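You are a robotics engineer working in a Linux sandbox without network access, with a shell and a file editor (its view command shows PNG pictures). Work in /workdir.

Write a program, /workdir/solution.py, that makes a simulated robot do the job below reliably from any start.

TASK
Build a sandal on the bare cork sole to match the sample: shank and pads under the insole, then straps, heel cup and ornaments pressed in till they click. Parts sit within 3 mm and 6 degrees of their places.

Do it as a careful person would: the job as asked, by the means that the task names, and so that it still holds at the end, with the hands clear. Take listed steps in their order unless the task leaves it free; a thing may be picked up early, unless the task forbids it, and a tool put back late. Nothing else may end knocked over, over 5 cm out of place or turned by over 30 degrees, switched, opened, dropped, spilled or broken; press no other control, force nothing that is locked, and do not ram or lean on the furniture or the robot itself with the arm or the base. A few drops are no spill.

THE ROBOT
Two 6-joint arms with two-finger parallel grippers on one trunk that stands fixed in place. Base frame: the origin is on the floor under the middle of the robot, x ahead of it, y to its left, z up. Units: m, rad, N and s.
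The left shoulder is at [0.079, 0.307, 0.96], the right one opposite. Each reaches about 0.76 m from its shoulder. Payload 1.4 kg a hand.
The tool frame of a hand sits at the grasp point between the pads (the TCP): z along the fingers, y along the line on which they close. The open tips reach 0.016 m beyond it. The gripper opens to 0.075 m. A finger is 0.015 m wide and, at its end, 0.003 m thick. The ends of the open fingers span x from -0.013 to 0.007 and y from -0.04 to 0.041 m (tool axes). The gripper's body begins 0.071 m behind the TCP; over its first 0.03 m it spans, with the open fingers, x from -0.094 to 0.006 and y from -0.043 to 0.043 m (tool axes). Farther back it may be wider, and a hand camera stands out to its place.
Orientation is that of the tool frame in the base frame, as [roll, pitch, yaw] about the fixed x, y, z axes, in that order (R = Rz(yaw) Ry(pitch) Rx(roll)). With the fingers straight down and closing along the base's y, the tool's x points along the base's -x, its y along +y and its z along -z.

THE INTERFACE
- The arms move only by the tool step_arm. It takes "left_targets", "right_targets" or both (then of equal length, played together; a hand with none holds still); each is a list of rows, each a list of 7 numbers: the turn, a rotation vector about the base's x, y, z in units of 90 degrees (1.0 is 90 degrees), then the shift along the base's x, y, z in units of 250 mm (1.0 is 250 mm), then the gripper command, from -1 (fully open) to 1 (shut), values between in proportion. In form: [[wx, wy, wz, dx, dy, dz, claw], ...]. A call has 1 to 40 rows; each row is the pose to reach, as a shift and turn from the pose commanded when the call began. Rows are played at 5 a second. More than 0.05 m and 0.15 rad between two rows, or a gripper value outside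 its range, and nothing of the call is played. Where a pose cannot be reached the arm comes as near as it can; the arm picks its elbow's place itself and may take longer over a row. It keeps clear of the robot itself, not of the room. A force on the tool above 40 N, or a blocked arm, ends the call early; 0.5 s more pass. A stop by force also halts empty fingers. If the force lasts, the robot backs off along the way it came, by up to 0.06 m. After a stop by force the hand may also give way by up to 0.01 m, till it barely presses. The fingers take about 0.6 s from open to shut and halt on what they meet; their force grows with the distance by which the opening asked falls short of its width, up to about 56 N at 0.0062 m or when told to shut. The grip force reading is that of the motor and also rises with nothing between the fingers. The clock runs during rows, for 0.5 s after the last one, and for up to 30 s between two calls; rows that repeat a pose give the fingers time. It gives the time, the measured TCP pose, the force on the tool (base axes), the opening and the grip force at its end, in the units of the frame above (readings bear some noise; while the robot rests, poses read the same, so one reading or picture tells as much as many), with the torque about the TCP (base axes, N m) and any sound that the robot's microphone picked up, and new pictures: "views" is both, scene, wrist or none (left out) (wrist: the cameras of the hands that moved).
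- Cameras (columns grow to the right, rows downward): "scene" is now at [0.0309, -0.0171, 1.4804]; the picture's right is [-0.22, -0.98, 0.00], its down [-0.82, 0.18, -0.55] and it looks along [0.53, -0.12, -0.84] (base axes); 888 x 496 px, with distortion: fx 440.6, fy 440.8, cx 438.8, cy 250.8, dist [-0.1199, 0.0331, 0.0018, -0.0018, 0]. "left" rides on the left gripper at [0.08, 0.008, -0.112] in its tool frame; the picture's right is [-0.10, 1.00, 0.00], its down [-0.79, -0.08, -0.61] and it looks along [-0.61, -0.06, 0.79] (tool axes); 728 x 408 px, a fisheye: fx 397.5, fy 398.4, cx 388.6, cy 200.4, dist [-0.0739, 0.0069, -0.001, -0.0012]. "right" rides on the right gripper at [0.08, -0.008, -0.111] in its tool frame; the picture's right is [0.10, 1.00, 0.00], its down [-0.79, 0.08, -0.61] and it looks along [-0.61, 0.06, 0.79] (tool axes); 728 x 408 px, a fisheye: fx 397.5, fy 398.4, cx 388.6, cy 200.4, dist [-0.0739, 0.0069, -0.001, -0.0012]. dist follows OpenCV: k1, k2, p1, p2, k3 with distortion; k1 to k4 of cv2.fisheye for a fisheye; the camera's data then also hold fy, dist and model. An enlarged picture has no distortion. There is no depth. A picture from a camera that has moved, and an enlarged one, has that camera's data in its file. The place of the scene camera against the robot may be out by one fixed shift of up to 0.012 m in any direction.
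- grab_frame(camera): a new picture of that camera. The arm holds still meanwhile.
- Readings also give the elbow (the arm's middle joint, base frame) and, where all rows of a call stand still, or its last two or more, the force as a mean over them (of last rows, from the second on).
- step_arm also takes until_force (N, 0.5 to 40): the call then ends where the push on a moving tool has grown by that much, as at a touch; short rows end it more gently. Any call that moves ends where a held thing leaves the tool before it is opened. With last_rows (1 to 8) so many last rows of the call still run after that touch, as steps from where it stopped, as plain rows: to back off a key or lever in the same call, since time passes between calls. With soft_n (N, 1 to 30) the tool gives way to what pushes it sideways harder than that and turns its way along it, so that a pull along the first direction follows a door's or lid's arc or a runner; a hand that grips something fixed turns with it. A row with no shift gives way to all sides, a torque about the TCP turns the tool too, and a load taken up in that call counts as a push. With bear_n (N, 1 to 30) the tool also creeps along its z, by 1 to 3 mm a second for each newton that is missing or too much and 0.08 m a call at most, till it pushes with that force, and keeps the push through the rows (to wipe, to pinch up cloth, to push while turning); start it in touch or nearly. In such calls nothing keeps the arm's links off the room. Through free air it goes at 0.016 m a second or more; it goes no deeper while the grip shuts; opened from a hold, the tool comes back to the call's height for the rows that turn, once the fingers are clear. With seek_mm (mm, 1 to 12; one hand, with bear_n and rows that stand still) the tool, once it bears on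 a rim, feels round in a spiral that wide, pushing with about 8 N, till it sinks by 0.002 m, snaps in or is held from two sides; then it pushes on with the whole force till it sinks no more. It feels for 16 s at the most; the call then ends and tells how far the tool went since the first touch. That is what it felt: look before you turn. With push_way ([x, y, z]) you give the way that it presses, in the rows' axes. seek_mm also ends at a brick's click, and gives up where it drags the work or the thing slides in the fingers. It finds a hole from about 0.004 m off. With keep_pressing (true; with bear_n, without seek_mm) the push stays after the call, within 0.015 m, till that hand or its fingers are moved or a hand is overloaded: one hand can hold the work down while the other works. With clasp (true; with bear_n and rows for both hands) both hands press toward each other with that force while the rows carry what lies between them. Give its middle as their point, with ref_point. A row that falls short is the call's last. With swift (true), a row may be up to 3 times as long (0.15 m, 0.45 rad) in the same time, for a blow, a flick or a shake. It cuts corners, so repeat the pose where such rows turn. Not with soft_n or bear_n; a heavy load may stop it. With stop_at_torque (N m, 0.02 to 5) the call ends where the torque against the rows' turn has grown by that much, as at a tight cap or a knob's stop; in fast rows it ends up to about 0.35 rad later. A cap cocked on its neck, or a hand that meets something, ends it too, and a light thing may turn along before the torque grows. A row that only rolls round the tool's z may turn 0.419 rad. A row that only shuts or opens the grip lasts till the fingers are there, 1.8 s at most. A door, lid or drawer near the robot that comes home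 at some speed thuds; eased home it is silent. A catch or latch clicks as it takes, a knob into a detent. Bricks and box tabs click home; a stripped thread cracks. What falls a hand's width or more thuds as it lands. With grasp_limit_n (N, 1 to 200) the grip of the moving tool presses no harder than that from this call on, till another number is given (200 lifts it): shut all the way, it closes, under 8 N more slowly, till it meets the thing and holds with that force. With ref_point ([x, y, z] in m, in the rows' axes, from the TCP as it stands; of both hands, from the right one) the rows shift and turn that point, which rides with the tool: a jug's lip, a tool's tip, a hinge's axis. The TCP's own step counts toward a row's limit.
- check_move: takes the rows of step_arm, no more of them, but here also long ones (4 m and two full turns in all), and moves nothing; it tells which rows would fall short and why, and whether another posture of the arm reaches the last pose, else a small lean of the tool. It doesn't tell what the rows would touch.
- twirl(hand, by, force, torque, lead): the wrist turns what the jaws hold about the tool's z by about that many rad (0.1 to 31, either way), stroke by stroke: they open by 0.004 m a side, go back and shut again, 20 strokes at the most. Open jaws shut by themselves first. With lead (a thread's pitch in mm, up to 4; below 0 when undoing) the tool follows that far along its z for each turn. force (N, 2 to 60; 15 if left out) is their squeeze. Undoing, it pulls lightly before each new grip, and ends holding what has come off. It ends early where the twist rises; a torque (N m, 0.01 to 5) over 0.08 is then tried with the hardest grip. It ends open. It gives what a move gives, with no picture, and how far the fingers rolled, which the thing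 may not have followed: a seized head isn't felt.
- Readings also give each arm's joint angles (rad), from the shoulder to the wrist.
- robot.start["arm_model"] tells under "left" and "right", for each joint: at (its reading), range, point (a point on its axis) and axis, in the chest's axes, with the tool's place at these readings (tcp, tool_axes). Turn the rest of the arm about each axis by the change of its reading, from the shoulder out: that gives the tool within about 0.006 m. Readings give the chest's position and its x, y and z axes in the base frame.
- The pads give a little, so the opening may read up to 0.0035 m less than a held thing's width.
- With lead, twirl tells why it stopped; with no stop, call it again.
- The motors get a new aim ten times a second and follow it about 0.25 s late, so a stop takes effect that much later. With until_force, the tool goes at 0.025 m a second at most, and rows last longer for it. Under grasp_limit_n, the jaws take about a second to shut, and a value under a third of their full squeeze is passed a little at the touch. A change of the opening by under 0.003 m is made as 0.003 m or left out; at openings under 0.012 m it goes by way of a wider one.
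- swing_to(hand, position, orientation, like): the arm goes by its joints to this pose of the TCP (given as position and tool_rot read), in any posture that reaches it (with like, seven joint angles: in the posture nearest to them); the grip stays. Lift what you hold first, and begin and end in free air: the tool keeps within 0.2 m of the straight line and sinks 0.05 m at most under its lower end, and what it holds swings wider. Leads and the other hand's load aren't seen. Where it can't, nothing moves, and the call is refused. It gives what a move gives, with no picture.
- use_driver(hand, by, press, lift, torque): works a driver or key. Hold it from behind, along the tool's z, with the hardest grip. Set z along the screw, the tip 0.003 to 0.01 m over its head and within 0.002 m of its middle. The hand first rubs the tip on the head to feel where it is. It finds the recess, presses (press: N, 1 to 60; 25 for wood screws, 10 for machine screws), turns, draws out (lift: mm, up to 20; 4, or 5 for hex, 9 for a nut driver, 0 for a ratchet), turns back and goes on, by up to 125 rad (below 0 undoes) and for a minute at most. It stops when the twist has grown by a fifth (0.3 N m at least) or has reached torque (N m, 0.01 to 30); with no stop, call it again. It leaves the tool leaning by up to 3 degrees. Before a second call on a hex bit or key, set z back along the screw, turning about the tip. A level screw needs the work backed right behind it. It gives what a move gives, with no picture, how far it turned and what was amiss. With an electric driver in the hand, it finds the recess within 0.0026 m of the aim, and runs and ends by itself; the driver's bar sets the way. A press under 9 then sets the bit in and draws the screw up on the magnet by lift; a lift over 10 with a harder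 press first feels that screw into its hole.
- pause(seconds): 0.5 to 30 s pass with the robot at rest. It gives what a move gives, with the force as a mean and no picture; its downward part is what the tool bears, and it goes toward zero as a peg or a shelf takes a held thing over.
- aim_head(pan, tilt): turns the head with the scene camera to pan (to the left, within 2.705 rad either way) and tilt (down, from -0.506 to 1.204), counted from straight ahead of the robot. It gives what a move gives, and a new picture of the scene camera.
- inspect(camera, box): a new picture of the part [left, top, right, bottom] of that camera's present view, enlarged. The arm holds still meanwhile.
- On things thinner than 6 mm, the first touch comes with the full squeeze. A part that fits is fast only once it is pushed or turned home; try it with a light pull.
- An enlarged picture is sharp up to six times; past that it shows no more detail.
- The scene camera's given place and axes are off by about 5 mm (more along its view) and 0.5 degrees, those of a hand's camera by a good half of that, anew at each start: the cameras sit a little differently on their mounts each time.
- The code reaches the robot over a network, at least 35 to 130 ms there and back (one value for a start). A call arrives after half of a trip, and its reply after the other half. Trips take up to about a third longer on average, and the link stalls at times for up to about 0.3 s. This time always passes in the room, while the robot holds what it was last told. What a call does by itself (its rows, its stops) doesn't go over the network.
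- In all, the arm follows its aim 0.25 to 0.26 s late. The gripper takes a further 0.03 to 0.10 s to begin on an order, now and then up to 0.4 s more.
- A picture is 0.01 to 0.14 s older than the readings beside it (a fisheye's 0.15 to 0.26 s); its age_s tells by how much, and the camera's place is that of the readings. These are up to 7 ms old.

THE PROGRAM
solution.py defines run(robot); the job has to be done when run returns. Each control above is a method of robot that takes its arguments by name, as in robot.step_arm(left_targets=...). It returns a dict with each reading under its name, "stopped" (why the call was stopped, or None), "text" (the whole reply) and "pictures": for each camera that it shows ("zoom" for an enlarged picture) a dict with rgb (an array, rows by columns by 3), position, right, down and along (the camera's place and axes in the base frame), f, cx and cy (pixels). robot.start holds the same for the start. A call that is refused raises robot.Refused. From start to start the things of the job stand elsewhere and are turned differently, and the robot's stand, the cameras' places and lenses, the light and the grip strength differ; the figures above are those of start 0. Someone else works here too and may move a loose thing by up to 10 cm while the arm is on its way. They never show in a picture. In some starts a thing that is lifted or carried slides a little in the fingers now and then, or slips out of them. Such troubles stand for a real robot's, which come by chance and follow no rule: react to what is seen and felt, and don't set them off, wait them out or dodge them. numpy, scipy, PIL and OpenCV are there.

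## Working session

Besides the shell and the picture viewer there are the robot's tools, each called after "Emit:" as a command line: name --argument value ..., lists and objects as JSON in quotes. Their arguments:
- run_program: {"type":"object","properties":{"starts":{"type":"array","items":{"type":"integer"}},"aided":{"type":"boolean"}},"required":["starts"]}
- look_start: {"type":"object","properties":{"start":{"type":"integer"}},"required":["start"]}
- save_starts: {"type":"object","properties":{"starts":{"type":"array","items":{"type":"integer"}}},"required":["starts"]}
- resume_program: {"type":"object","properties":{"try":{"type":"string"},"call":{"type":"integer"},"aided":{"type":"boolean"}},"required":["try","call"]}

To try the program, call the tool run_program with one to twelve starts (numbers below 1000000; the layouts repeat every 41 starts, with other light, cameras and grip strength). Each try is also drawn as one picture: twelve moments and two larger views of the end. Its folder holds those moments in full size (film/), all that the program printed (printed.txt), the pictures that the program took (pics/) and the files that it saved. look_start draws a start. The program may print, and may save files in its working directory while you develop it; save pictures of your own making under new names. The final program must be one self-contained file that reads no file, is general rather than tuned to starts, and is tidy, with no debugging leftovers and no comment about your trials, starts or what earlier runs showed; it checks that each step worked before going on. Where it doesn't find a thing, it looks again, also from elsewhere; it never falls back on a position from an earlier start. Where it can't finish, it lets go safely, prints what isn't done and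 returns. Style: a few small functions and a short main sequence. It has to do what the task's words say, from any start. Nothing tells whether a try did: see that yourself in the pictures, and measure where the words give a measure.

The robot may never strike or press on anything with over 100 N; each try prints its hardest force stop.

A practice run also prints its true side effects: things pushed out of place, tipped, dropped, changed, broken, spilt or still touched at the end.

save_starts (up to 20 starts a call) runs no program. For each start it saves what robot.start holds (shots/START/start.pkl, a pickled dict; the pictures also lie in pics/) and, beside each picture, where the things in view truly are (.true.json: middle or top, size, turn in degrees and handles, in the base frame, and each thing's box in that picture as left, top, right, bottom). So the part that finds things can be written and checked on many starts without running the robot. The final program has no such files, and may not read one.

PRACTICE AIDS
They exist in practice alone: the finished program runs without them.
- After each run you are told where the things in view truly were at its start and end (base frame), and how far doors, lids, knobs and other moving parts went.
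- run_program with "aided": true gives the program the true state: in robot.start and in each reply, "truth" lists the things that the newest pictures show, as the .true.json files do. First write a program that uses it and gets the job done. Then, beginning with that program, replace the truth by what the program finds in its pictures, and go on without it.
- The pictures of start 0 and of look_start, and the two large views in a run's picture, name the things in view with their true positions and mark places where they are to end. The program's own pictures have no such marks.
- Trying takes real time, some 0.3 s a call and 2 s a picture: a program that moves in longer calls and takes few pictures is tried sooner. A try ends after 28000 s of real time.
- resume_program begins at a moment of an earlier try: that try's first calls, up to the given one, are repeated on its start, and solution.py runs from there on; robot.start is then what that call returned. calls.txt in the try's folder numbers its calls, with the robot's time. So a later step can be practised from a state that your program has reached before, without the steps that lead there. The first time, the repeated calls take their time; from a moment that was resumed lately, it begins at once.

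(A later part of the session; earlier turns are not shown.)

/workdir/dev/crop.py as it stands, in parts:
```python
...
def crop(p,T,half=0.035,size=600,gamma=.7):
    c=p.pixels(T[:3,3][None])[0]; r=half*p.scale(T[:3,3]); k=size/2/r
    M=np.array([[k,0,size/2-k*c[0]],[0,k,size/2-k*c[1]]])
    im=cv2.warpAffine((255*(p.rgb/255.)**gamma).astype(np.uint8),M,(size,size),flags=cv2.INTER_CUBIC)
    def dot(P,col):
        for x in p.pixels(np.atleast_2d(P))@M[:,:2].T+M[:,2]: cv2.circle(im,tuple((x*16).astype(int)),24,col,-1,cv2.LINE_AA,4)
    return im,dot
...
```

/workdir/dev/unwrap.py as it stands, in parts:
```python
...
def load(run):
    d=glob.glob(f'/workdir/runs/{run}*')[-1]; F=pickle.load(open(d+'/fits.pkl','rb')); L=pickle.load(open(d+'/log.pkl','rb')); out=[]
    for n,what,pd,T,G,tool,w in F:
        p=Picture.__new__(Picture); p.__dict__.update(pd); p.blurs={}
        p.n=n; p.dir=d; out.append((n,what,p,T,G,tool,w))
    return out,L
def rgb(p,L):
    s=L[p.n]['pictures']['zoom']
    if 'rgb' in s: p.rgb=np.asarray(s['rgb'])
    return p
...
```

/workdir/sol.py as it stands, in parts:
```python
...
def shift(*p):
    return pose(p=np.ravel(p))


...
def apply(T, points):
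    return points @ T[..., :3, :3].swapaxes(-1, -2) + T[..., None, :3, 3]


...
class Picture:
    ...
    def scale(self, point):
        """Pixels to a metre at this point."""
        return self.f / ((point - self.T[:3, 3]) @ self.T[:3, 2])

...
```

```bash
cd /workdir && cat src/70_bench.py src/80_work.py
```

```text
# ---------------------------------------------------------------- the bench

class Bench:
    """The hands, and what is known of where things are."""

    def __init__(self, robot):
        self.rig = Rig(robot)
        self.hands = [Hand(self.rig, side) for side in ("left", "right")]
        self.table, self.poses, self.built = None, {}, ()
        self.correction = np.eye(4)

    def solid(self, name):
        return sandal(self.built) if name == "sole" else SOLIDS[name]

    def things(self, *without):
        return [(self.solid(name), T) for name, T in self.poses.items() if name not in without]

    def room(self, *without):
        sunk = {name: shift(0, 0, -0.002 if name in ("block", "rest", "stand") else 0) @ T for name, T in self.poses.items()}
        return Room(self.table, [(self.solid(name), T) for name, T in sunk.items() if name not in without])

    def in_view(self, hand, *without):
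        """What the hand's camera may see besides these things."""
        near = [(solid, T) for solid, T in self.things(*without) if np.linalg.norm(T[:3, 3] - hand.tool[:3, 3]) < 0.35]
        held = [(SOLIDS[hand.held], hand.tool @ hand.hold)] if hand.held and hand.held not in without else []
        return near + held + [(fingers(round(hand.width, 1)), hand.tool)]

    def park(self, hand):
        goal = TUCKED + [1.1 * hand.outward, 0, 0, 0, 0, 0]
        if np.abs(hand.joints - goal).max() > 0.1:
            hand.go(*(route(hand, goal, self.room()) if self.poses else [np.r_[hand.joints[0], goal[1:]], goal]))

    def travel(self, hand, goal):
        """Takes a hand to these joint positions, with the other out of the way."""
        self.park(self.hands[hand is self.hands[0]])
        load = apply(hand.hold, few(SOLIDS[hand.held].skin[0])) if hand.held else None
        hand.go(*route(hand, goal, self.room(), load))


def overview(bench):
    """The table as seen from straight above, put together from enlarged pictures of the head's camera."""
    for hand in bench.hands:
        bench.park(hand)
    lens = bench.rig("aim_head", pan=0.0, tilt=1.0)["pictures"]["scene"]
    shots = []
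    for xs, ys in itertools.product(((0.12, 0.34), (0.33, 0.57), (0.56, 0.9)), ((-0.72, -0.23), (-0.24, 0.24), (0.23, 0.72))):
        corners = np.array(list(itertools.product(xs, ys, [TABLE_Z])))
        pixels = np.clip(raw_pixels(lens, apply(inv(Picture(lens).T), corners)), 0, lens["rgb"].shape[1::-1])
        box = np.r_[pixels.min(0), pixels.max(0)].astype(int).tolist()
        shots.append(bench.rig("inspect", camera="scene", box=box)["pictures"]["zoom"])
    return top_view(shots)


def loose(bench):
    return [name for name in SEATS if name not in bench.built]


def note(bench, found):
    """Takes down the poses of things that were found, and of the supports that some of them lie on."""
    for name, T in found.items():
        bench.poses[name] = T = settled(name, T)
        if name in SUPPORTS and T[2, 3] > TABLE_Z + 0.006 and name != "buckle":
            bench.poses.setdefault(SUPPORTS[name][0], shift(0, 0, -SUPPORTS[name][1]) @ T)


def survey(bench):
    """Finds what the head's camera shows."""
    view = overview(bench)
    if bench.table is None:
        bench.table = find_table(view)
    back = inv(bench.correction)
    solids = {name: bench.solid(name) for name in ("sole", "sample", "stand", "sign", *loose(bench))}
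    found = Finder(view, bench.table + back[:2, 3]).search(solids, {name: back @ T for name, T in bench.poses.items()})
    for name in loose(bench):
        bench.poses.pop(name, None)
    note(bench, {name: bench.correction @ T for name, T in found.items()})


def fit_mount(hand, views):
    """Corrects the place of the hand's camera by where it shows the fingers: views are pictures with their openings."""
    T, info = np.eye(4), belief(np.eye(4), hand.mount, [0.002] * 3 + [0.005] * 3)
    for reach in (30, 20, 12, 8, 5, 3, 3):
        H, g = info.copy(), info @ gap(np.eye(4), T)
        for picture, width in views:
            picture = picture.placed(hand.mount)
            outline = Outline(picture, fingers(round(width, 1)), T)
            J, (offset, power) = slopes(picture, outline, T), outline.measure(picture, reach)
            w = np.clip(power / 0.6, 0, 1) ** 2 * ~outline.plain * (outline.points[:, 2] > -0.025) * min(1, outline.spacing / 12)
            w /= (1 + (offset / (0.5 * reach)) ** 2) ** 2 / (0.25 * reach) ** -2
            H, g = H + J.T @ (w[:, None] * J), g + J.T @ (w * offset)
        T = nudged(T, np.linalg.solve(H, g))
    hand.mount = inv(T) @ hand.mount


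def fit_offsets(bench, sightings, guess):
    """Joint offsets and the sole's pose that agree with all sightings: hand, joint readings, sole in the camera's frame."""
    def sole(x):
        return shift(*x[12:14], 0) @ guess @ pose(turn(2, x[14]))

    def errors(x):
        offsets = dict(zip(bench.hands, x[:12].reshape(2, 6)))
        gaps = [gap(hand.forward(joints + offsets[hand]) @ hand.mount @ seen, sole(x)) for hand, joints, seen in sightings]
        return np.r_[np.ravel(gaps / np.array([0.001, 0.001, 0.001, 0.005, 0.005, 0.003])), x / np.repeat([0.03, 0.008, 0.02], [12, 2, 1])]

    x = least_squares(errors, np.zeros(15), loss="soft_l1", f_scale=2).x
    bench.hands[0].offsets, bench.hands[1].offsets = x[:12].reshape(2, 6)
    bench.poses["sole"] = sole(x)
    return errors(x)


def calibrate(bench):
    """Each hand looks at the sole and its own fingers from several sides, to learn where it truly is."""
    guess, sightings = bench.poses["sole"], []
    top = guess @ shift(0, 0, TOP * MM)
    for hand in bench.hands:
        spots = viewpoints(hand, bench.room(), top[:3, 3], 0.2, 0.34, 0.09)
        apart, views = hand.forward(spots)[:, 2, 3].copy(), []
        for opening in (75, 20, 60, 35, 50, 75):
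            hand.opening, goal = opening, spots[apart.argmax()]
            apart = np.minimum(apart if views else np.inf, np.linalg.norm((spots - goal) * [1.5, 1, 1, 1, 1, 0.5], axis=1))
            bench.travel(hand, goal)
            points = np.r_[apply(bench.poses["sole"], SOLIDS["sole"].points), apply(hand.tool, fingers(opening).points)]
            picture, T = hand.look(points), bench.poses["sole"]
            others = bench.in_view(hand, "sole")
            start = swung(picture, bench.solid("sole"), T, 0.05, others[-1:])
            fit = Fit([(picture, others[-1:])], bench.solid("sole"), T, belief(T, picture.T, [0.02] * 3 + [0.06] * 3),
                      (30, 24, 16, 12, 8, 5, 3, 3), start, 900)
            views.append((picture, hand.width))
            trace("calibration", hand, picture, bench.solid("sole"), fit, T, others[-1:])
            if fit.quality > 0.5:
                sightings.append((hand, hand.joints - hand.offsets, inv(picture.T) @ fit.T))
                fit_offsets(bench, sightings, guess)
        fit_mount(hand, views)
        if sum(seen[0] is hand for seen in sightings) < 3:
            raise Trouble("a hand's camera does not make out the sole")
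    trace("residuals", fit_offsets(bench, sightings, guess)[:-15].reshape(-1, 6).std(0))
    moved_by = shift(bench.poses["sole"][:3, 3] - guess[:3, 3])
    bench.poses.update({name: moved_by @ T for name, T in bench.poses.items() if name != "sole"})
    bench.table, bench.correction = bench.table + moved_by[:2, 3], moved_by @ bench.correction


def trace(*what):
    pass


def reaches(picture, T, first):
    """Ever shorter distances (pixels) over which to look for edges near a pose, from so many millimetres down."""
    return np.maximum(np.geomspace(first, 0.5, 5) * MM * picture.scale(T[:3, 3]), 3)


def best_fit(fits, enough=0.85):
    """The first of these fits that is good enough, or else the best; a later one has to be clearly better."""
    best = None
    for fit in fits:
        best = fit if best is None or fit.quality > best.quality + 0.05 else best
        if best.quality > enough:
            break
    return best


def refit(bench, hand, picture, name, reach):
    """Fits a resting thing, which is thought to be within reach (metres) of its known place, to a hand's picture."""
    solid, T, others = bench.solid(name), bench.poses[name], bench.in_view(hand, name)
    middle, eye, weights = middle_of(name, T), picture.T[:3, 3], np.array([reach, reach, 0.004]) ** -2
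    ray = middle_of(name, swung(picture, solid, T, reach, others[-1:])) - eye
    ray *= (weights * ray) @ (middle - eye) / ((weights * ray) @ ray)
    roll = 0.1 if name == "heel cup" else 0.012
    prior = belief(T, shift(middle), [0.01, 0.01, 0.002, roll, roll, 0.1])
    fit = best_fit(Fit([(picture, others)], solid, T, prior, reaches(picture, T, 3.5), shift(eye + far * ray - middle) @ T)
                   for far in (1, 0.96, 1.04))
    trace(name, hand, picture, solid, fit, T, others)
    return fit


def watch(bench, hand, name, reach, wide=False):
    """Looks at a loose part and notes where it is; a wide look notes its neighbours too. Tells whether it was there."""
    points = apply(bench.poses[name], SOLIDS[name].points)
    margin = (0.09 if wide else reach) * np.array([[1, 0, 0], [-1, 0, 0], [0, 1, 0], [0, -1, 0]])
    picture = hand.look((few(points)[:, None] + margin).reshape(-1, 3))
    fit = refit(bench, hand, picture, name, reach)
    if fit.quality < 0.55:
        return False
    bench.poses[name] = fit.T
    for other, T in bench.poses.items():
        near = np.linalg.norm(middle_of(other, T) - picture.T[:3, 3]) < 0.33
        if wide and near and other not in (name, "block", "rest") and picture.shows(middle_of(other, T)):
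            fit = refit(bench, hand, picture, other, reach)
            if fit.quality > 0.65 and fit.seen > 100:
                bench.poses[other] = settled(other, fit.T)
    return True


# ---------------------------------------------------------------- taking and putting down

SQUEEZE = {"insole": 20, "heel pad": 20, "forefoot pad": 20, "heel cup": 20}


def backed(tool, by):
    return tool @ shift(0, 0, -by)


def raised(T, by):
    return shift(0, 0, by) @ T


def approach(bench, name, plan):
    """Brings a hand close to the part and sees exactly where that lies. Gives the hand, the grasp and the tool's pose."""
    last = None
    for habit in (1, 4, 20, 40, 80, 80):
        hand, grasp, tool = plan.choose(bench.poses[name], bench.room(name), habit)
        off = gap(backed(tool, 0.035), hand.tool)
        if hand is last and np.linalg.norm(off[:3]) < 0.006 and np.linalg.norm(off[3:]) < 0.06:
            return hand, grasp, tool
        standoffs = [0.035] if hand is last else [by for by in (0.09, 0.07, 0.05, 0.035) if hand.inverse(backed(tool, by))[1] > 0.03]
        hand.opening = grasp.opening if hand is last else max(grasp.opening, 60)
        bench.travel(hand, hand.inverse(backed(tool, standoffs[0]))[0])
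        if not watch(bench, hand, name, 0.008 if hand is last else 0.025, wide=hand is not last):
            raise Trouble(f"the {name} is not where it was")
        last = hand
    raise Trouble(f"the hand does not get to the {name}")


def held_points(hand):
    return apply(hand.tool @ hand.hold, few(SOLIDS[hand.held].points))


def check_hold(bench, hand, picture=None, spread=(0.001, 0.0003, 0.001, 0.01, 0.03, 0.01)):
    """Measures how the part sits between the fingers, where it may have slid."""
    name, tool, picture = hand.held, hand.tool, picture or hand.look(held_points(hand))
    T, others, pads = tool @ hand.seen, bench.in_view(hand, hand.held), tool @ shift(0, 0, 0.012)

    def fits():
        slack = belief(T, pads, (0.004, 0.0005, 0.004, 0.04, 0.15, 0.04))
        rough = (Fit([(picture, others)], SOLIDS[name], T, slack, reaches(picture, tool, 5),
                     swung(picture, SOLIDS[name], T, reach, others[-1:])).T for reach in (0.002, 0.012))
        for guess in itertools.chain([T], rough):
            yield Fit([(picture, others)], CLOSE_UP[name], guess, belief(guess, pads, spread), reaches(picture, tool, 2), count=800)

    fit = best_fit(fits(), 0.75)
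    trace("hold " + name, hand, picture, CLOSE_UP[name], fit, T, others)
    if fit.quality < 0.5:
        raise Trouble(f"the {name} is not held as it should be")
    if np.linalg.norm(middle_of(name, fit.T) - middle_of(name, T)) > 1.5 * MM:
        hand.range = None
    hand.seen = inv(tool) @ fit.T


def pick(bench, name, plan):
    hand, grasp, tool = approach(bench, name, plan)
    hand.opening = grasp.opening
    hand.reach(backed(tool, 0.02), tool)
    for _ in range(3):
        off = gap(tool, hand.tool)
        trace("at grasp", off * 1000)
        if abs(off[2]) < 1.1 * MM and np.linalg.norm(off[:3]) < 2.5 * MM:
            break
        hand.reach(tool)
    hand.grip(0, grasp_limit_n=SQUEEZE.get(name, 30))
    hand.held, hand.grasp, hand.range = name, grasp, None
    hand.seen = shift((inv(hand.tool) @ tool)[:3, 3] * [1, 0, 1]) @ inv(grasp.T)
    trace("gripped", name, hand.width, grasp.width, hand.reading("finger_force"))
    del bench.poses[name]
    hand.reach(raised(tool, 0.025))
    check_hold(bench, hand, spread=(0.001, 0.0005, 0.001, 0.04, 0.04, 0.04))
    return hand


def let_go(hand):
    """Opens the fingers and draws them back; gives the pose at which the part was left."""
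    T, tool = hand.tool @ hand.hold, hand.tool
    hand.push(tool, T[:3, 3], 0 * UP, 1)
    hand.grip(max(hand.grasp.opening, 13))
    hand.held = None
    hand.reach(tool @ shift(0.008 * hand.grasp.away), tool @ shift(0.025 * hand.grasp.away))
    return T


def put_down(bench, hand, goal):
    name = hand.held
    bench.travel(hand, hand.inverse(raised(goal, 0.02) @ inv(hand.hold))[0])
    check_hold(bench, hand)
    hand.reach(raised(goal, 0.005) @ inv(hand.hold), raised(goal, -0.003) @ inv(hand.hold), free=False)
    trace("put down", gap(hand.tool @ hand.hold, goal) * 1000)
    bench.poses[name] = settled(name, let_go(hand))
```

```bash
cd /workdir && cat src/85_fit.py src/90_main.py; cat solution.py; cat dev/harness.py; cat tr.sh; cat ed.py
```

```text
# ---------------------------------------------------------------- fitting the parts

INLAYS = (*POCKETS, "insole")
DEPTHS = {name: POCKETS[name][3] if name in POCKETS else TOP - FLOOR if name in INLAYS else PIN if name in CARRIERS else TAB
          for name in SEATS}
SHOULDER, WRIST_JOINTS = np.array([0, 1, 0, 0, 0, 0]), np.array([0, 0, 0, 1, 1, 1])


def look_at_seat(bench, hand, name):
    T = bench.poses["sole"] @ SEATS[name]
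    around = np.array(list(itertools.product((-0.05, 0.05), (-0.05, 0.05), (0.005,))))
    return hand.look(np.r_[apply(T, np.r_[around, few(SOLIDS[name].points)]), hand.tool[None, :3, 3]])


def sight_seat(bench, hand, picture, name):
    """Measures the sole in a picture, and gives the pose in which the part belongs."""
    T, solid, others = bench.poses["sole"], bench.solid("sole"), bench.in_view(hand, "sole")
    prior = belief(T, T @ SEATS[name], [0.004, 0.004, 0.002, 0.01, 0.01, 0.02])
    fit = Fit([(picture, others)], solid, T, prior, reaches(picture, T @ SEATS[name], 4), swung(picture, solid, T, 0.01, others[-2:]), 1500)
    trace("sole", hand, picture, solid, fit, T, others)
    if fit.quality < 0.45:
        raise Trouble("the sole is not where it was")
    bench.poses["sole"] = fit.T
    if name not in CARRIERS:
        return fit.T @ SEATS[name]
    T, solid = fit.T @ SEATS[CARRIERS[name]], CLOSE_UP[CARRIERS[name]]
    others.append((sandal(tuple(part for part in bench.built if part != CARRIERS[name])), fit.T))
    fit = Fit([(picture, others)], solid, T, [0.0004] * 3 + [0.015, 0.005, 0.01], reaches(picture, T, 2))
    trace("carrier", hand, picture, solid, fit, T, others)
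    return fit.T @ inv(SEATS[CARRIERS[name]]) @ SEATS[name]


def sight_held(bench, hand):
    """Measures the held part and its seat in one picture."""
    picture = look_at_seat(bench, hand, hand.held)
    check_hold(bench, hand, picture)
    return sight_seat(bench, hand, picture, hand.held)


def span_of(name):
    return 0 if name in ROUND else 0.007 if name == "buckle" else 0.8 * SOLIDS[name].high[:2].max()


def miss_of(name, off):
    """The farthest sideways shift of a part's mating points, for this gap between two poses."""
    return np.hypot(*off[:2]) + span_of(name) * abs(off[5])


def touch_off(bench, hand, twin):
    """Rests a small part beside its place: the height at which it bears tells how far it is from the camera."""
    name = hand.held
    aside = seat(8, 0, PIN - 0.4) if name in CARRIERS else seat(0, -20 * np.sign(SEATS[name][1, 3]), DEPTHS[name])
    spot = sight_held(bench, hand) @ aside @ twin
    hover = hand.inverse(raised(spot, 0.006) @ inv(hand.hold))[0]
    hand.go(hover, pace=0.01)
    hand.go(hover - SHOULDER * 0.012 / hand.jacobian(hover, spot[:3, 3])[2, 1], pace=0.003, free=False)
    spot = sight_held(bench, hand) @ aside @ twin
    ray = middle_of(name, hand.tool @ hand.hold) - (hand.tool @ hand.mount)[:3, 3]
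    hand.range = np.linalg.norm(ray) * (1 + gap(spot, hand.tool @ hand.hold)[2] / ray[2])
    trace("touch", gap(hand.tool @ hand.hold, spot) * [1e3, 1e3, 1e3, 57, 57, 57], "stretch", gap(hand.hold, hand.seen)[:3] * 1e3)
    hand.go(hover, hand.inverse(raised(mouth_of(hand, spot @ inv(aside @ twin) @ twin), 0.006) @ inv(hand.hold))[0], pace=0.006)


def mouth_of(hand, seat_pose):
    """The pose at which the held part, or else the fingertips, come down on the rim of its place."""
    below = max(0, -apply(inv(hand.hold), tips(hand.width))[:, 2].min())
    return raised(seat_pose, DEPTHS[hand.held] * MM + below)


def line_up(bench, hand, twin):
    """Aims the held part with the wrist, so that the shoulder alone will lower it into its place. Gives that pose and step."""
    name = hand.held
    for tries in range(10):
        mouth = mouth_of(hand, sight_held(bench, hand) @ twin)
        joints, T = hand.joints, hand.tool @ hand.hold
        J, off = hand.jacobian(joints, T[:3, 3]), gap(mouth, T)
        weights = np.array([1, 1, 1, 0.01, 0.01, span_of(name) + 0.005])
        step = np.linalg.lstsq(J * (SHOULDER + WRIST_JOINTS) * weights[:, None], off * weights, rcond=None)[0]
        tilt, miss = np.hypot(*(off - J @ step)[3:5]), miss_of(name, off - J[:, 1] * off[2] / J[2, 1])
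        trace("aim", off * [1e3, 1e3, 1e3, 57, 57, 57], f"miss {miss * 1e3:.1f} tilt {tilt * 57:.1f}")
        if not 1.5 * MM < -off[2] < 8 * MM or tilt * (span_of(name) + 0.03) > (1.2 + 0.1 * tries) * MM:
            hand.go(hand.inverse(mouth @ inv(hand.hold))[0] + SHOULDER * 4.5 * MM / J[2, 1], pace=0.01)
        elif miss > (0.6 + 0.1 * tries) * MM:
            hand.go(joints + step * WRIST_JOINTS)
        else:
            return mouth, (off[2] - 3.5 * MM) / J[2, 1]
    raise Trouble(f"the {name} cannot be lined up")


def set_in(bench, hand, twin):
    """Lowers the held part into the mouth of its place, and tries again for as long as it lands beside that."""
    name = hand.held
    bench.travel(hand, hand.inverse(raised(mouth_of(hand, bench.poses["sole"] @ SEATS[name] @ twin), 0.012) @ inv(hand.hold))[0])
    for tries in range(12):
        if tries % 4 == 0 and SOLIDS[name].radius < 0.035:
            touch_off(bench, hand, twin)
        mouth, step = line_up(bench, hand, twin)
        hover = hand.joints
        hand.go(hover + SHOULDER * step, pace=0.002, free=False)
        if name not in INLAYS:
            trace("landed", gap(hand.tool @ hand.hold, mouth) * [1e3, 1e3, 1e3, 57, 57, 57])
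            hand.push(raised(mouth, -0.002) @ inv(hand.hold), mouth[:3, 3], -5 * UP)
        mouth = mouth_of(hand, sight_seat(bench, hand, look_at_seat(bench, hand, name), name) @ twin)
        off = gap(mouth, hand.tool @ hand.hold)
        trace("down", -off * [1e3, 1e3, 1e3, 57, 57, 57])
        if off[2] > 1.6 * MM or name in INLAYS and miss_of(name, off) < (0.9 + 0.1 * tries) * MM:
            return mouth
        hand.push(hand.tool, mouth[:3, 3], 0 * UP, 1)
        hand.go(hover, pace=0.004)
    raise Trouble(f"the {name} does not go in")


def press_held(hand, mouth):
    """Presses the held part home, harder and harder until it clicks."""
    before = hand.rig.snaps
    for force in (12, 20, 26, 31, 35):
        hand.push(raised(mouth, -DEPTHS[hand.held] * MM) @ inv(hand.hold), mouth[:3, 3], -force * UP, 3)
        trace("pressed", force, gap(hand.tool @ hand.hold, mouth) * [1e3, 1e3, 1e3, 57, 57, 57], hand.reading("ft_force"), hand.rig.snaps)
        if hand.rig.snaps > before:
            break
    hand.push(raised(mouth, -DEPTHS[hand.held] * MM) @ inv(hand.hold), mouth[:3, 3], -2 * UP, 3)
    return hand.rig.snaps > before


def tipped(name, T):
    """Poses of an inlay that has caught on one side of its hollow."""
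    rise = DEPTHS[name] * MM / 2
    for way in turn(2, np.arange(8) * np.pi / 4)[:, 0]:
        slope = 3 * rise / np.ptp(apply(T, SOLIDS[name].points) @ way)
        yield nudged(T, np.r_[0.002 * way + rise * UP, slope * np.cross(way, UP)])


def sight_part(bench, hand, name, guess, twin):
    """Measures a part that was left in its place: gives its pose and its seat. Its range from the camera is in some doubt."""
    guess, picture = inv(bench.poses["sole"]) @ guess, look_at_seat(bench, hand, name)
    bench.poses[name] = bench.poses["sole"] @ SEATS[name]
    seat_pose, solid, others = sight_seat(bench, hand, picture, name) @ twin, CLOSE_UP[name], bench.in_view(hand, name)

    def fitted(T, spread):
        prior = belief(T, T, spread * np.r_[1, 1, 1, 1 / solid.high[[1, 0]], 1 / solid.radius])
        return Fit([(picture, others)], solid, T, prior, reaches(picture, T, 2.5))

    fit = fitted(seat_pose, 0.0005)
    if fit.quality < 0.85:
        guesses = [seat_pose, bench.poses["sole"] @ guess, *(tipped(name, seat_pose) if name in INLAYS else ())]
        trace("home", fit.quality)
        fit = max(fit, *(fitted(T, 0.002) for T in guesses), key=lambda f: f.quality + 0.08 * (f is fit))
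    trace("part " + name, hand, picture, solid, fit, seat_pose, others)
    if fit.quality < 0.5:
        raise Trouble(f"the {name} is not at its place")
    ray = unit(fit.T[:3, 3] - picture.T[:3, 3])
    bench.poses[name] = shift(ray * np.clip((seat_pose - fit.T)[:3, 3] @ ray, -0.005, 0.005)) @ fit.T
    return bench.poses[name], seat_pose


def unseated(name, T, seat_pose):
    """The farthest that a point of the part lies from its place; a round part may be turned."""
    off = gap(T, seat_pose) * [1, 1, 1, 1, 1, name not in ROUND]
    return np.linalg.norm(off[:3] + np.cross(off[3:], SOLIDS[name].points @ T[:3, :3].T), axis=1).max()


def fingertip_at(bench, hand, name, point):
    """The best pose of the closed hand for pressing down on this point."""
    turns = [turn(2, yaw) @ turn(1, np.pi + lean) for yaw in np.radians(range(0, 360, 15)) for lean in np.radians(range(-45, 46, 9))]
    tools = np.array([pose(R, point - R @ [7.7 * MM * -np.sign(R[2, 0].round(3)), 0, 17.2 * MM]) for R in turns] + [hand.tool])
    costs = posture_costs(hand, bench.room(name), raised(tools[:-1], 0.012), 0) + np.abs(hand.inverse(tools[:-1])[0] - hand.joints).max(1)
    if np.isinf(costs.min()):
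        raise Trouble("there is no room for a fingertip")
    return tools[costs.argmin()]


def stroke(bench, hand, name, T, seat_pose):
    """Presses on an inlay with the closed fingertips and draws it toward its place."""
    top, way = apply(T, np.array([[0, 0, SOLIDS[name].high[2]]]))[0], ((seat_pose - T)[:3, 3] + 0.01 * T[:3, 2]) * [1, 1, 0]
    back, tool = hand.joints, fingertip_at(bench, hand, name, top)
    hand.grip(0)
    hand.reach(raised(tool, 0.02), raised(tool, 0.006))
    hand.reach(raised(tool, -0.003), free=False)
    start = hand.tool
    for drag in (0.8, 1.3, 1.7, 2.1):
        hand.push(shift(way - 0.002 * UP) @ start, top, drag * unit(way) - 2.5 * UP, 1)
        trace("stroke", drag, (hand.tool - start)[:3, 3] * 1e3)
        if (hand.tool - start)[:3, 3] @ unit(way) > np.linalg.norm(way) + 1.5 * MM:
            break
    hand.push(hand.tool, top, -6 * UP)
    hand.push(hand.tool, top, 0 * UP, 1)
    hand.go(hand.inverse(raised(hand.tool, 0.012))[0], back, pace=0.02)


def fit_in(bench, hand, twin):
    """Puts the held part into its place, and sees that it sits there."""
    name, mouth = hand.held, set_in(bench, hand, twin)
    if name not in INLAYS:
        press_held(hand, mouth)
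    T = let_go(hand)
    for _ in range(6):
        T, seat_pose = sight_part(bench, hand, name, T, twin)
        trace("unseated", unseated(name, T, seat_pose) * 1e3)
        if unseated(name, T, seat_pose) < 1.8 * MM:
            return
        if name not in INLAYS:
            break
        stroke(bench, hand, name, T, seat_pose)
    raise Trouble(f"the {name} does not sit right")


def install(bench, name):
    """Takes a part to its place, by way of the table if it has to be turned or handed over."""
    plan = Plan(bench.hands, name, bench.poses["sole"] @ SEATS[name], bench.room(name))
    for _ in range(5):
        hand = pick(bench, name, plan)
        goal, seated = plan.goal(hand, inv(hand.hold), hand.grasp.opening, hand.grasp.final)
        if seated:
            fit_in(bench, hand, inv(plan.seats[0]) @ goal)
            bench.built += (name,)
            del bench.poses[name]
            trace("built", name)
            return
        put_down(bench, hand, goal)
    raise Trouble(f"the {name} cannot be brought to its place")


# ---------------------------------------------------------------- the job

def locate(bench, name):
    """Finds a part whose place is not known."""
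    for _ in range(2):
        if name not in bench.poses:
            survey(bench)
    if name not in bench.poses:
        raise Trouble(f"the {name} is nowhere to be seen")


def free_hands(bench):
    """Puts down whatever is still held, and leaves both hands open."""
    for hand in bench.hands:
        if hand.held and hand.width > 1:
            try:
                hand.reach(raised(hand.tool, 0.015))
                check_hold(bench, hand)
                plan = Plan(bench.hands, hand.held, bench.poses["sole"] @ SEATS[hand.held], bench.room())
                put_down(bench, hand, plan.goal(hand, inv(hand.hold), hand.grasp.opening, False)[0])
            except Trouble as trouble:
                print(trouble)
        if hand.held:
            let_go(hand)


def build(bench, name):
    """Installs one part, and starts on it afresh after any mishap."""
    for _ in range(6):
        try:
            locate(bench, name)
            return install(bench, name)
        except Trouble as trouble:
            print(f"{name}: {trouble}")
            trace("TROUBLE", trouble)
            free_hands(bench)
            bench.poses.pop(name, None)
    raise Trouble(f"the {name} could not be fitted")


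def run(robot):
    bench = Bench(robot)
    try:
        for hand in bench.hands:
            hand.synchronise()
        locate(bench, "sole")
        calibrate(bench)
        for name in SEATS:
            build(bench, name)
    except (Trouble, robot.Refused) as trouble:
        print(f"Stopped: {trouble}. Not fitted: {', '.join(loose(bench))}.")
    for hand in bench.hands:
        bench.park(hand)
import sys; sys.path[:0]=['/workdir','/workdir/dev']
from harness import *
def run(robot):
    h=H(robot)
    try:
        b=h.restore('/workdir/runs/016_start1/state48.pkl')
        for x in b.hands: x.held=x.seen=x.range=None; x.lags=LAGS
        for name in loose(b)[4:]: build(b,name)
    finally: h.R.save()
import sys,time,pickle,os; sys.path[:0]=['/workdir','/workdir/dev']
import sol
from sol import *
from logrig import Logged
np.set_printoptions(precision=1,suppress=True,linewidth=200)
U=np.array([1e3]*3+[57.3]*3)
class H:
    def __init__(s,robot):
        s.R=Logged(robot); s.out=open('trace.txt','w'); s.fits=[]; s.t0=time.time(); sol.trace=s.trace; s.bench=None
    def say(s,*a):
        with np.printoptions(precision=1,suppress=True): print(f'[{len(s.R.log)-1}]',*a,flush=True,file=s.out)
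    def trace(s,what,*a):
        if a and isinstance(a[0],Hand) and len(a)>3 and isinstance(a[3],Fit):
            hand,p,solid,fit,T=a[:5]; others=a[5] if len(a)>5 else ()
            o=Outline(p,solid,fit.T,others,700); im=(255*(p.rgb/255.)**.7).astype(np.uint8)
            if len(o.points):
                off,pw=o.measure(p,3)
                for x,u,b in zip(o.pixels,off,pw): cv2.circle(im,tuple((x*16).astype(int)),16,(0,255,0) if abs(u)<1.5 and b>.3 else (255,0,255),-1,cv2.LINE_AA,4)
            n=len(s.R.log)-1; cv2.imwrite(f'f{n:04d}_{what.replace(" ","_")}.jpg',im[...,::-1])
            s.fits.append((n,what,{k:v for k,v in p.__dict__.items() if k not in('rgb','blurs')},fit.T,T,hand.tool,hand.width)); pickle.dump(s.fits,open('fits.pkl','wb'))
            s.say(what,hand.side[0],f'q {fit.quality:.2f} n {fit.seen}',gap(fit.T,T)*U)
        elif what=='built': s.say('BUILT',*a,s.true_seat(a[0])); s.check(a[0])
        elif what in('touch','down','aim','pressed'): s.say(what,*a,s.true_seat(next(x.held for x in s.bench.hands if x.held),True))
        else: s.say(what,*a)
    def true_seat(s,name,mouth=False):
        from tf import TRUE
        tr=s.truth()
        if 'cork sole' not in tr: return ''
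        k=[x for kk,x in tr.items() if kk.startswith(TRUE.get(name,name))]
        if not k: return ''
        S=lying('sole',0,*tr['cork sole']['centre'][:2],np.radians(tr['cork sole']['yaw']))
        return f"TRUE {((np.array(k[0]['centre'])-middle_of(name,S@SEATS[name]))*1e3-UP*DEPTHS[name]*mouth).round(1)} yaw {(k[0]['yaw']-tr['cork sole']['yaw']+90)%180-90} tilt {k[0]['tilt']}"
    def check(s,tag=''):
        b=s.bench; st=dict(table=b.table,poses=b.poses,built=b.built,correction=b.correction,hands=[{k:v for k,v in h.__dict__.items() if k!='rig'} for h in b.hands])
        n=len(s.R.log)-1; pickle.dump(st,open(f'state{n}.pkl','wb')); s.say('CHECKPOINT',tag,'t',b.rig.readings['time_s'],'wall',round(time.time()-s.t0))
    def restore(s,path):
        st=pickle.load(open(path,'rb')); b=s.bench=Bench.__new__(Bench); b.rig=Rig(s.R); b.hands=[]
        for d in st.pop('hands'):
            d.pop('hold',None); h=Hand.__new__(Hand); h.__dict__.update(d); h.rig=b.rig; b.hands.append(h)
        b.__dict__.update(st); return b
    def truth(s):
        d={}
        for e in s.R.log:
            for t in e.get('truth') or []: d[t['name']]=t
        return d
    def compare(s):
        from tf import TRUE
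        np.set_printoptions(precision=1)
        tr=s.truth(); out=[]
        for n,T in s.bench.poses.items():
            k=[x for kk,x in tr.items() if kk.startswith(TRUE.get(n,n))]
            if k: out.append(f"{n[:6]} {(middle_of(n,T)-k[0]['centre'])*1e3}")
        s.say(' '.join(out))
#!/bin/bash
# tr.sh [run] : compact trace of a run
d=$(ls -d /workdir/runs/${1:-[0-9]}* | tail -1); echo $d; sed -E 's/ +/ /g; s/\[ /[/g; s/\. / /g; s/\.\]/]/g; s/-0 /0 /g' $d/trace.txt | cut -c1-170
def sub(f,a,b,n=1):
    import glob
    f=glob.glob(f'/workdir/src/{f}*')[0]
    s=open(f).read(); assert a in s,(f,a); open(f,'w').write(s.replace(a,b) if n==0 else s.replace(a,b,n))
def between(f,a,b,new):
    import glob
    f=glob.glob(f'/workdir/src/{f}*')[0]
    s=open(f).read(); i=s.index(a); j=s.index(b,i+1) if b else len(s); open(f,'w').write(s[:i]+new+s[j:])
```

```bash
cd /workdir && cat dev/crop.py dev/unwrap.py dev/st2.py dev/logrig.py; ls dev; ls runs | tail -5; ./tr.sh 041 | grep -nE "buckle" | cut -c1-140 | head -20
```

```text
from unwrap import *
def crop(p,T,half=0.035,size=600,gamma=.7):
    c=p.pixels(T[:3,3][None])[0]; r=half*p.scale(T[:3,3]); k=size/2/r
    M=np.array([[k,0,size/2-k*c[0]],[0,k,size/2-k*c[1]]])
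    im=cv2.warpAffine((255*(p.rgb/255.)**gamma).astype(np.uint8),M,(size,size),flags=cv2.INTER_CUBIC)
    def dot(P,col):
        for x in p.pixels(np.atleast_2d(P))@M[:,:2].T+M[:,2]: cv2.circle(im,tuple((x*16).astype(int)),24,col,-1,cv2.LINE_AA,4)
    return im,dot
if __name__=='__main__':
    F,L=load('041'); ims=[]
    for n in (270,275,282,284,287,317):
        fs={w:(p,T) for m,w,p,T,G,tool,_ in F if m==n}
        p,T=fs.get('hold buckle') or fs.get('buckle') or (fs['carrier'][0],fs['carrier'][1]@inv(SEATS['wide strap'])@SEATS['buckle']); rgb(p,L)
        im,dot=crop(p,T@shift(0,0,.005),.024)
        if 'hold buckle' in fs or 'buckle' in fs: dot(apply(T,np.array([[7,0,0],[-7,0,0]])*MM),(255,0,0))
        if 'carrier' in fs: dot(apply(fs['carrier'][1],np.array([[7,0,53],[-7,0,53]])*MM),(0,255,0))
        cv2.putText(im,str(n),(3,30),0,1,(255,255,0)); ims.append(im)
    cv2.imwrite('/workdir/v/m.png',np.r_[np.concatenate(ims[:3],1),np.concatenate(ims[3:],1)][...,::-1])
import sys,pickle,glob; sys.path[:0]=['/workdir','/workdir/dev']
from sol import *
from PIL import Image
def load(run):
    d=glob.glob(f'/workdir/runs/{run}*')[-1]; F=pickle.load(open(d+'/fits.pkl','rb')); L=pickle.load(open(d+'/log.pkl','rb')); out=[]
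    for n,what,pd,T,G,tool,w in F:
        p=Picture.__new__(Picture); p.__dict__.update(pd); p.blurs={}
        p.n=n; p.dir=d; out.append((n,what,p,T,G,tool,w))
    return out,L
def rgb(p,L):
    s=L[p.n]['pictures']['zoom']
    if 'rgb' in s: p.rgb=np.asarray(s['rgb'])
    return p
if __name__=='__main__':
    F,L=load('037'); print(L[21]['pictures']['zoom'].keys())
    ims=[]
    for n,what,p,T,G,tool,w in F:
        if n in (3,5,11,19,21,25,127,129,133,140,155,157,161) and 'strap' in what:
            name=what.replace('hold ',''); rgb(p,L)
            line=curve(mirrored(ARCHES[name]),2000); nn=normals_of(line); out=line+1.48*nn
            s=np.r_[0,np.cumsum(np.linalg.norm(np.diff(line,axis=0),axis=1))]; s-=s[-1]/2
            S=np.arange(-80,80,0.1); x=np.interp(S,s,out[:,0]); z=np.interp(S,s,out[:,1]); W=SLOTS[name][3]/2+4; Y=np.arange(-W,W,0.1)
            P=np.stack(np.broadcast_arrays(x[None],Y[:,None],z[None]),-1)*MM
            im=sample(p.rgb,p.pixels(apply(T,P.reshape(-1,3))).reshape(P.shape[:2]+(2,)))
            nx=np.interp(S,s,nn[:,0]); nz=np.interp(S,s,nn[:,1]); eye=(inv(T)@p.T)[:3,3]/MM
            im[:,((eye[0]-x)*nx+(eye[2]-z)*nz)<0]//=4
            for k in range(0,1600,100): im[:6,k]=(0,255,0)
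            cv2.putText(im,str(n),(3,30),0,1,(255,255,0)); ims.append(im[:70] if 0 else np.r_[im[:60],im[-60:]])
    cv2.imwrite('/workdir/v/m.png',np.concatenate(ims)[...,::-1])
from st import *
import sol
def go(name,ns):
  V=[(rgb(p,L),T,[(fingers(round(w,1)),tool)],n) for n,what,p,T,G,tool,w in F if n in ns and what.endswith(name)]
  def model(x):
    line=curve(mirrored(ARCHES[name]),400); line+=x[0]*normals_of(line)
    run=np.r_[0,np.cumsum(np.linalg.norm(np.diff(line,axis=0),axis=1))]; count=int((run[-1]-3)/4.4)
    c=run[-1]/2+x[1]*(np.arange(count)-(count-1)/2)
    ends=np.stack([np.interp(c[:,None]+oblong(x[3],0)[:,0],run,v) for v in line.T],-1)
    return Solid(FACES[name]+[(THREAD,[np.c_[a,side*(SLOTS[name][3]/2+x[2])-oblong(0,x[4])[:,1],z]]) for a,z in ends.swapaxes(1,2) for side in(-1,1)])
  x=np.array([1.7,4.43,.8,2.3,.7]); Ts=[v[1] for v in V]
  for it in range(5):
    s=model(x); A=[];B=[];W=[];Q=[]
    ds=[model(x+.01*np.eye(5)[k]) for k in range(5)]
    for i,(p,T,o,n) in enumerate(V):
      f=Fit([(p,o)],s,Ts[i],[.002]*3+[.03]*3,(6,4,3,3),count=1200); Ts[i]=f.T; Q.append(f.quality)
      O=Outline(p,s,f.T,o,2500); off,pw=O.measure(p,3); J=np.zeros((len(off),5+6*len(V)))
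      for k,d in enumerate(ds):
        e=np.concatenate([np.stack([l,np.roll(l,-1,0)],1) for _,ls in d.faces for l in ls])[s.first]*MM
        P=e[O.edge,0]+O.part[:,None]*(e[O.edge,1]-e[O.edge,0]); J[:,k]=((p.pixels(apply(f.T,P))-O.pixels)*O.normal).sum(1)/.01
      J[:,5+6*i:11+6*i]=slopes(p,O,f.T); A.append(J);B.append(off);W.append(np.clip(pw/.6,0,1)**2*~O.plain/(1+off**2)**2)
    A,B,W=map(np.concatenate,(A,B,W)); d=np.linalg.solve(A.T@(W[:,None]*A)+np.eye(A.shape[1])*1e-3,A.T@(W*B)); x=x+d[:5]
    print(name,x.round(3),np.array(Q),np.sqrt(np.average(B**2,weights=W)).round(2))
  for T,v in zip(Ts,V): print(v[3],gap(inv(v[1])@T,np.eye(4))*U)
go('toe strap',(5,11,21,25,31)); go('wide strap',(133,142,146,157,161,179))
import sys,time,pickle; sys.path[:0]=['/workdir','/workdir/dev']
import numpy as np
np.set_printoptions(precision=2,suppress=True,linewidth=200)
class Logged:
    """wraps robot; keeps every call"""
    def __init__(s,robot):
        s._r=robot; s.start=robot.start; s.Refused=robot.Refused; s.log=[dict(robot.start,n=0,call='start',args={})]; s.notes=[]
    def __getattr__(s,name):
        def f(**k):
            t=time.time(); r=getattr(s._r,name)(**k)
            e={kk:v for kk,v in r.items() if kk!='arm_model'}; e.update(call=name,args=k,n=len(s.log),wall=time.time()-t); s.log.append(e); return r
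        return f
    def save(s): pickle.dump(s.log,open('log.pkl','wb'))
__pycache__
an1.py
arm0.py
b1.py
b2.py
b3.py
b4.py
ba.py
buckle.pkl
c1.py
c2.py
cache_top.py
crop.py
cup.pkl
exp.py
harness.py
instep.pkl
js.py
kin.py
kin2.py
lay.py
lay0.py
leg.py
logrig.py
m_cup.py
m_finger.py
m_orn.py
m_sole.py
m_sole2.py
m_strap.py
replay.py
show.py
sole.pkl
sole2.pkl
sole3.pkl
st.py
st2.py
stitch.py
t1.py
t2.py
t3.py
t4.py
t5.py
t6.py
tf.py
tg.py
tip.py
toe.pkl
tp.py
tp2.py
unwrap.py
wide.pkl
x0.py
037_start1
038_start1
039_start1
040_start1
041_start1
81:[99] buckle r q 0.68 n 285 [-9 -4 -1.7 -1 0.9 -1.6]
212:[268] buckle r q 0.74 n 349 [-8.5 -3.5 -2.6 -0.1 1.1 -1.5]
215:[270] buckle r q 0.68 n 372 [-2 0.8 1.4 -0.2 -0.2 -0.2]
218:[273] gripped buckle 27.2 28.17996191964488 28.0
219:[275] hold buckle r q 0.66 n 622 [0.8 0.1 1.8 1.4 -0.6 0.2]
220:[277] hold buckle r q 0.75 n 616 [0 0 -0.3 0.1 0 0 ]
223:[280] hold buckle r q 0.77 n 598 [0.1 0.1 0 0.2 0.2 0.1]
227:[282] hold buckle r q 0.76 n 622 [-0.3 -0.1 0.1 -0.1 0 -0.2]
231:[284] hold buckle r q 0.78 n 619 [0 0 0 -0.1 0 0.1]
239:[290] hold buckle r q 0.75 n 617 [0 0 0 0.1 0 -0.1]
243:[292] hold buckle r q 0.76 n 616 [-0.1 0 0.1 -0.1 0.1 0.1]
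247:[294] hold buckle r q 0.76 n 615 [-0.3 0 0.2 -0.1 0.1 0 ]
251:[296] hold buckle r q 0.75 n 617 [0.2 0 -0.2 -0.1 0 0.1]
259:[302] hold buckle r q 0.75 n 619 [-0.4 0 0.3 0.1 0.2 0 ]
263:[304] hold buckle r q 0.75 n 612 [0.2 -0.1 -0.2 -0.1 -0.1 -0.1]
271:[310] hold buckle r q 0.75 n 615 [0 0 0 0.2 0 -0.1]
275:[312] hold buckle r q 0.77 n 617 [-0.1 0 0 0 0 0.1]
279:[314] hold buckle r q 0.76 n 616 [-0.1 0 0.1 0.1 0 0 ]
287:[320] hold buckle r q 0.72 n 616 [-0.2 0 -0.5 0.1 2.3 -0.2]
290:[323] hold buckle r q 0.74 n 615 [0.4 0.1 -0.3 0.1 0 -0.1]
```

```bash
cd /workdir && cat > dev/bk.py <<'E'
from crop import *
F,L=load('041'); ims=[]
for n,key in ((270,'buckle'),(275,'hold buckle'),(284,'hold buckle'),(287,'carrier')):
    fs={w:(p,T) for m,w,p,T,G,tool,_ in F if m==n}
    p,T=fs[key]; rgb(p,L)
    if key=='carrier': T=T@inv(SEATS['wide strap'])@SEATS['buckle']
    im,dot=crop(p,T@shift(0,0,.005),.033,750)
    if key!='carrier': dot(apply(T,np.array([[7,0,0],[-7,0,0]])*MM),(255,0,0))
    print(n,(inv(T)@p.T)[:3,3]*1e3,p.scale(T[:3,3])/1e3)
    ims.append(im)
cv2.imwrite('/workdir/v/m.png',np.r_[np.concatenate(ims[:2],1),np.concatenate(ims[2:],1)][...,::-1])
E
cd dev && python3 bk.py; cat m_orn.py | head -60
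```

```text
270 [130.49333873   6.2485969  129.84563498] 10.795136930398183
275 [-119.80377457   -2.33401612   98.46690645] 13.769154928785564
284 [-120.00671625   -2.00436298   98.20830465] 4.549603647410595
287 [117.47316309   1.24591527 101.72039394] 4.4087540936715826
from ba import *
from scipy.interpolate import CubicSpline
def lathe(prof,mat,n=20,x=0,y=0): return loft([level(circle(r,x,y,n),z) for r,z in prof],mat)
def stud(x,mat):
    R,z0,z1,r2,z2,top,rp=x; a=np.radians([0,25,50,72]); 
    return lathe([(rp*.6,0),(rp,1.2),(rp,z0-.001)],mat,10)+lathe([(R,z0),(R,z1)]+[(r2*np.cos(t),z2+(top-z2)*np.sin(t)/np.sin(a[-1])) for t in a],mat,24)
q=np.array([(25.5,0),(24.3,5.3),(20.5,9.7),(14.5,12),(7,11.3),(0,10.3)])
def buckle(x):
    rw,rh,z0,k,pw,pl,pz0,pz1,bw,bz=x[:10]; h=q+np.c_[x[10:16],x[16:22]]; h[0,1]=0;h[-1,0]=0
    c=np.r_[h[:-1],h[:0:-1]*[-1,1],-h[:-1],h[:0:-1]*[1,-1]]; buckle.h=h
    line=CubicSpline(np.arange(21),np.r_[c,c[:1]],bc_type='periodic')(np.arange(30)/1.5); n=unit(np.roll(line,-1,0)-np.roll(line,1,0))[:,::-1]*[1,-1]
    a=np.arange(14)*np.pi/7
    rings=[[(*(p+m*rw*np.cos(t)),z0+rh*np.sin(t)-k*((p+m*rw*np.cos(t))[0]/25)**2) for t in a] for p,m in zip(line,n)]
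    F=loft(rings+rings[:1],GOLD,False)
    F+=prism(oblong(pl,pw),pz0,pz1,GOLD)+prism(oblong(bw,18),pz0+.1,bz,GOLD)
    for sx in(-1,1): F+=lathe([(.3,x[23]),(x[24],x[23]+1.3),(1,x[23]+2),(1,pz0-.01)],STEEL,8,sx*x[22])
    return F
def stand(x):
    l,w,h,bl,bw,bx,H,s1,r1,s2,r2=x
    return prism(oblong(w,l),0,h,WOOD)+prism(oblong(bw,bl,0,bx),h+.001,H,WOOD)+prism(circle(r1,0,s1,12),h+.001,H,WOOD)+prism(circle(r2,0,s2,12),h+.001,H,WOOD)
def run(name,build,x0,sig,T0,others=(),reaches=(24,16,16,12,12,8,8,6,6,4,3,3),r0=80,extra=None):
    S=Solid(build(np.array(x0,float))); views=[]
    for e in L:
        if e['tag'] and e['tag'][0]=='zoom' and e['tag'][1]==name:
            p=Picture(e['pictures']['zoom']); T,s=coarse(p,S,T0,r0); sp=[.006]*3+[.03]*3
            f=Fit([(p,())],S,T0,sp,(24,16,12,8,6,4,3),T); print(e['n'],round(s,2),round(f.quality,2),gap(f.T,T0)*[1e3,1e3,1e3,57,57,57])
            views.append(dict(p=p,T=f.T,guess=T0,spread=sp,n=e['n']))
    x,sd=bundle(build,x0,sig,views,reaches,extra=extra); print(x);print(sd); S=Solid(build(x)); print(S.low,S.high)
    return x,S,views
L=load('008_start1')
if __name__=='__main__':
    x,S,views=run('small dome stud',lambda x:stud(x,GOLD),[7,4.5,10,4.8,11,14,2],[.01,1,1,1,1,.1,.3],shift(0.367,-0.228,0.74),r0=160)
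    ims=[draw(v['p'],S,v['T'],scale=360,count=300) for v in views]
    x,S,views=run('large dome stud',lambda x:stud(x,SILVER),[11,x[1],x[2],8,x[4],14,2.9],[.01,.3,1,1,1,.1,.3],shift(0.514,-0.439,0.74),r0=160)
    ims+=[draw(v['p'],S,v['T'],scale=360,count=300) for v in views]+[ims[0]*0]
    x,S,views=run('sandal buckle',buckle,[2.5,2.2,6,3.5,12,20,5,8,8,7.5]+[0]*12,[.5,.5,.05,1,1,1,1,1,1,1,.1]+[1]*11,pose(turn(2,np.radians(178)),[0.601,-0.367,0.758]))
    print(buckle.h.round(2).tolist()); pickle.dump((x,[(v['n'],v['T']) for v in views]),open(f'/workdir/dev/buckle.pkl','wb'))
    ims+=[draw(v['p'],S,v['T'],scale=360,count=400) for v in views]
    mont(ims,'/workdir/v/m.png',5,1)
```

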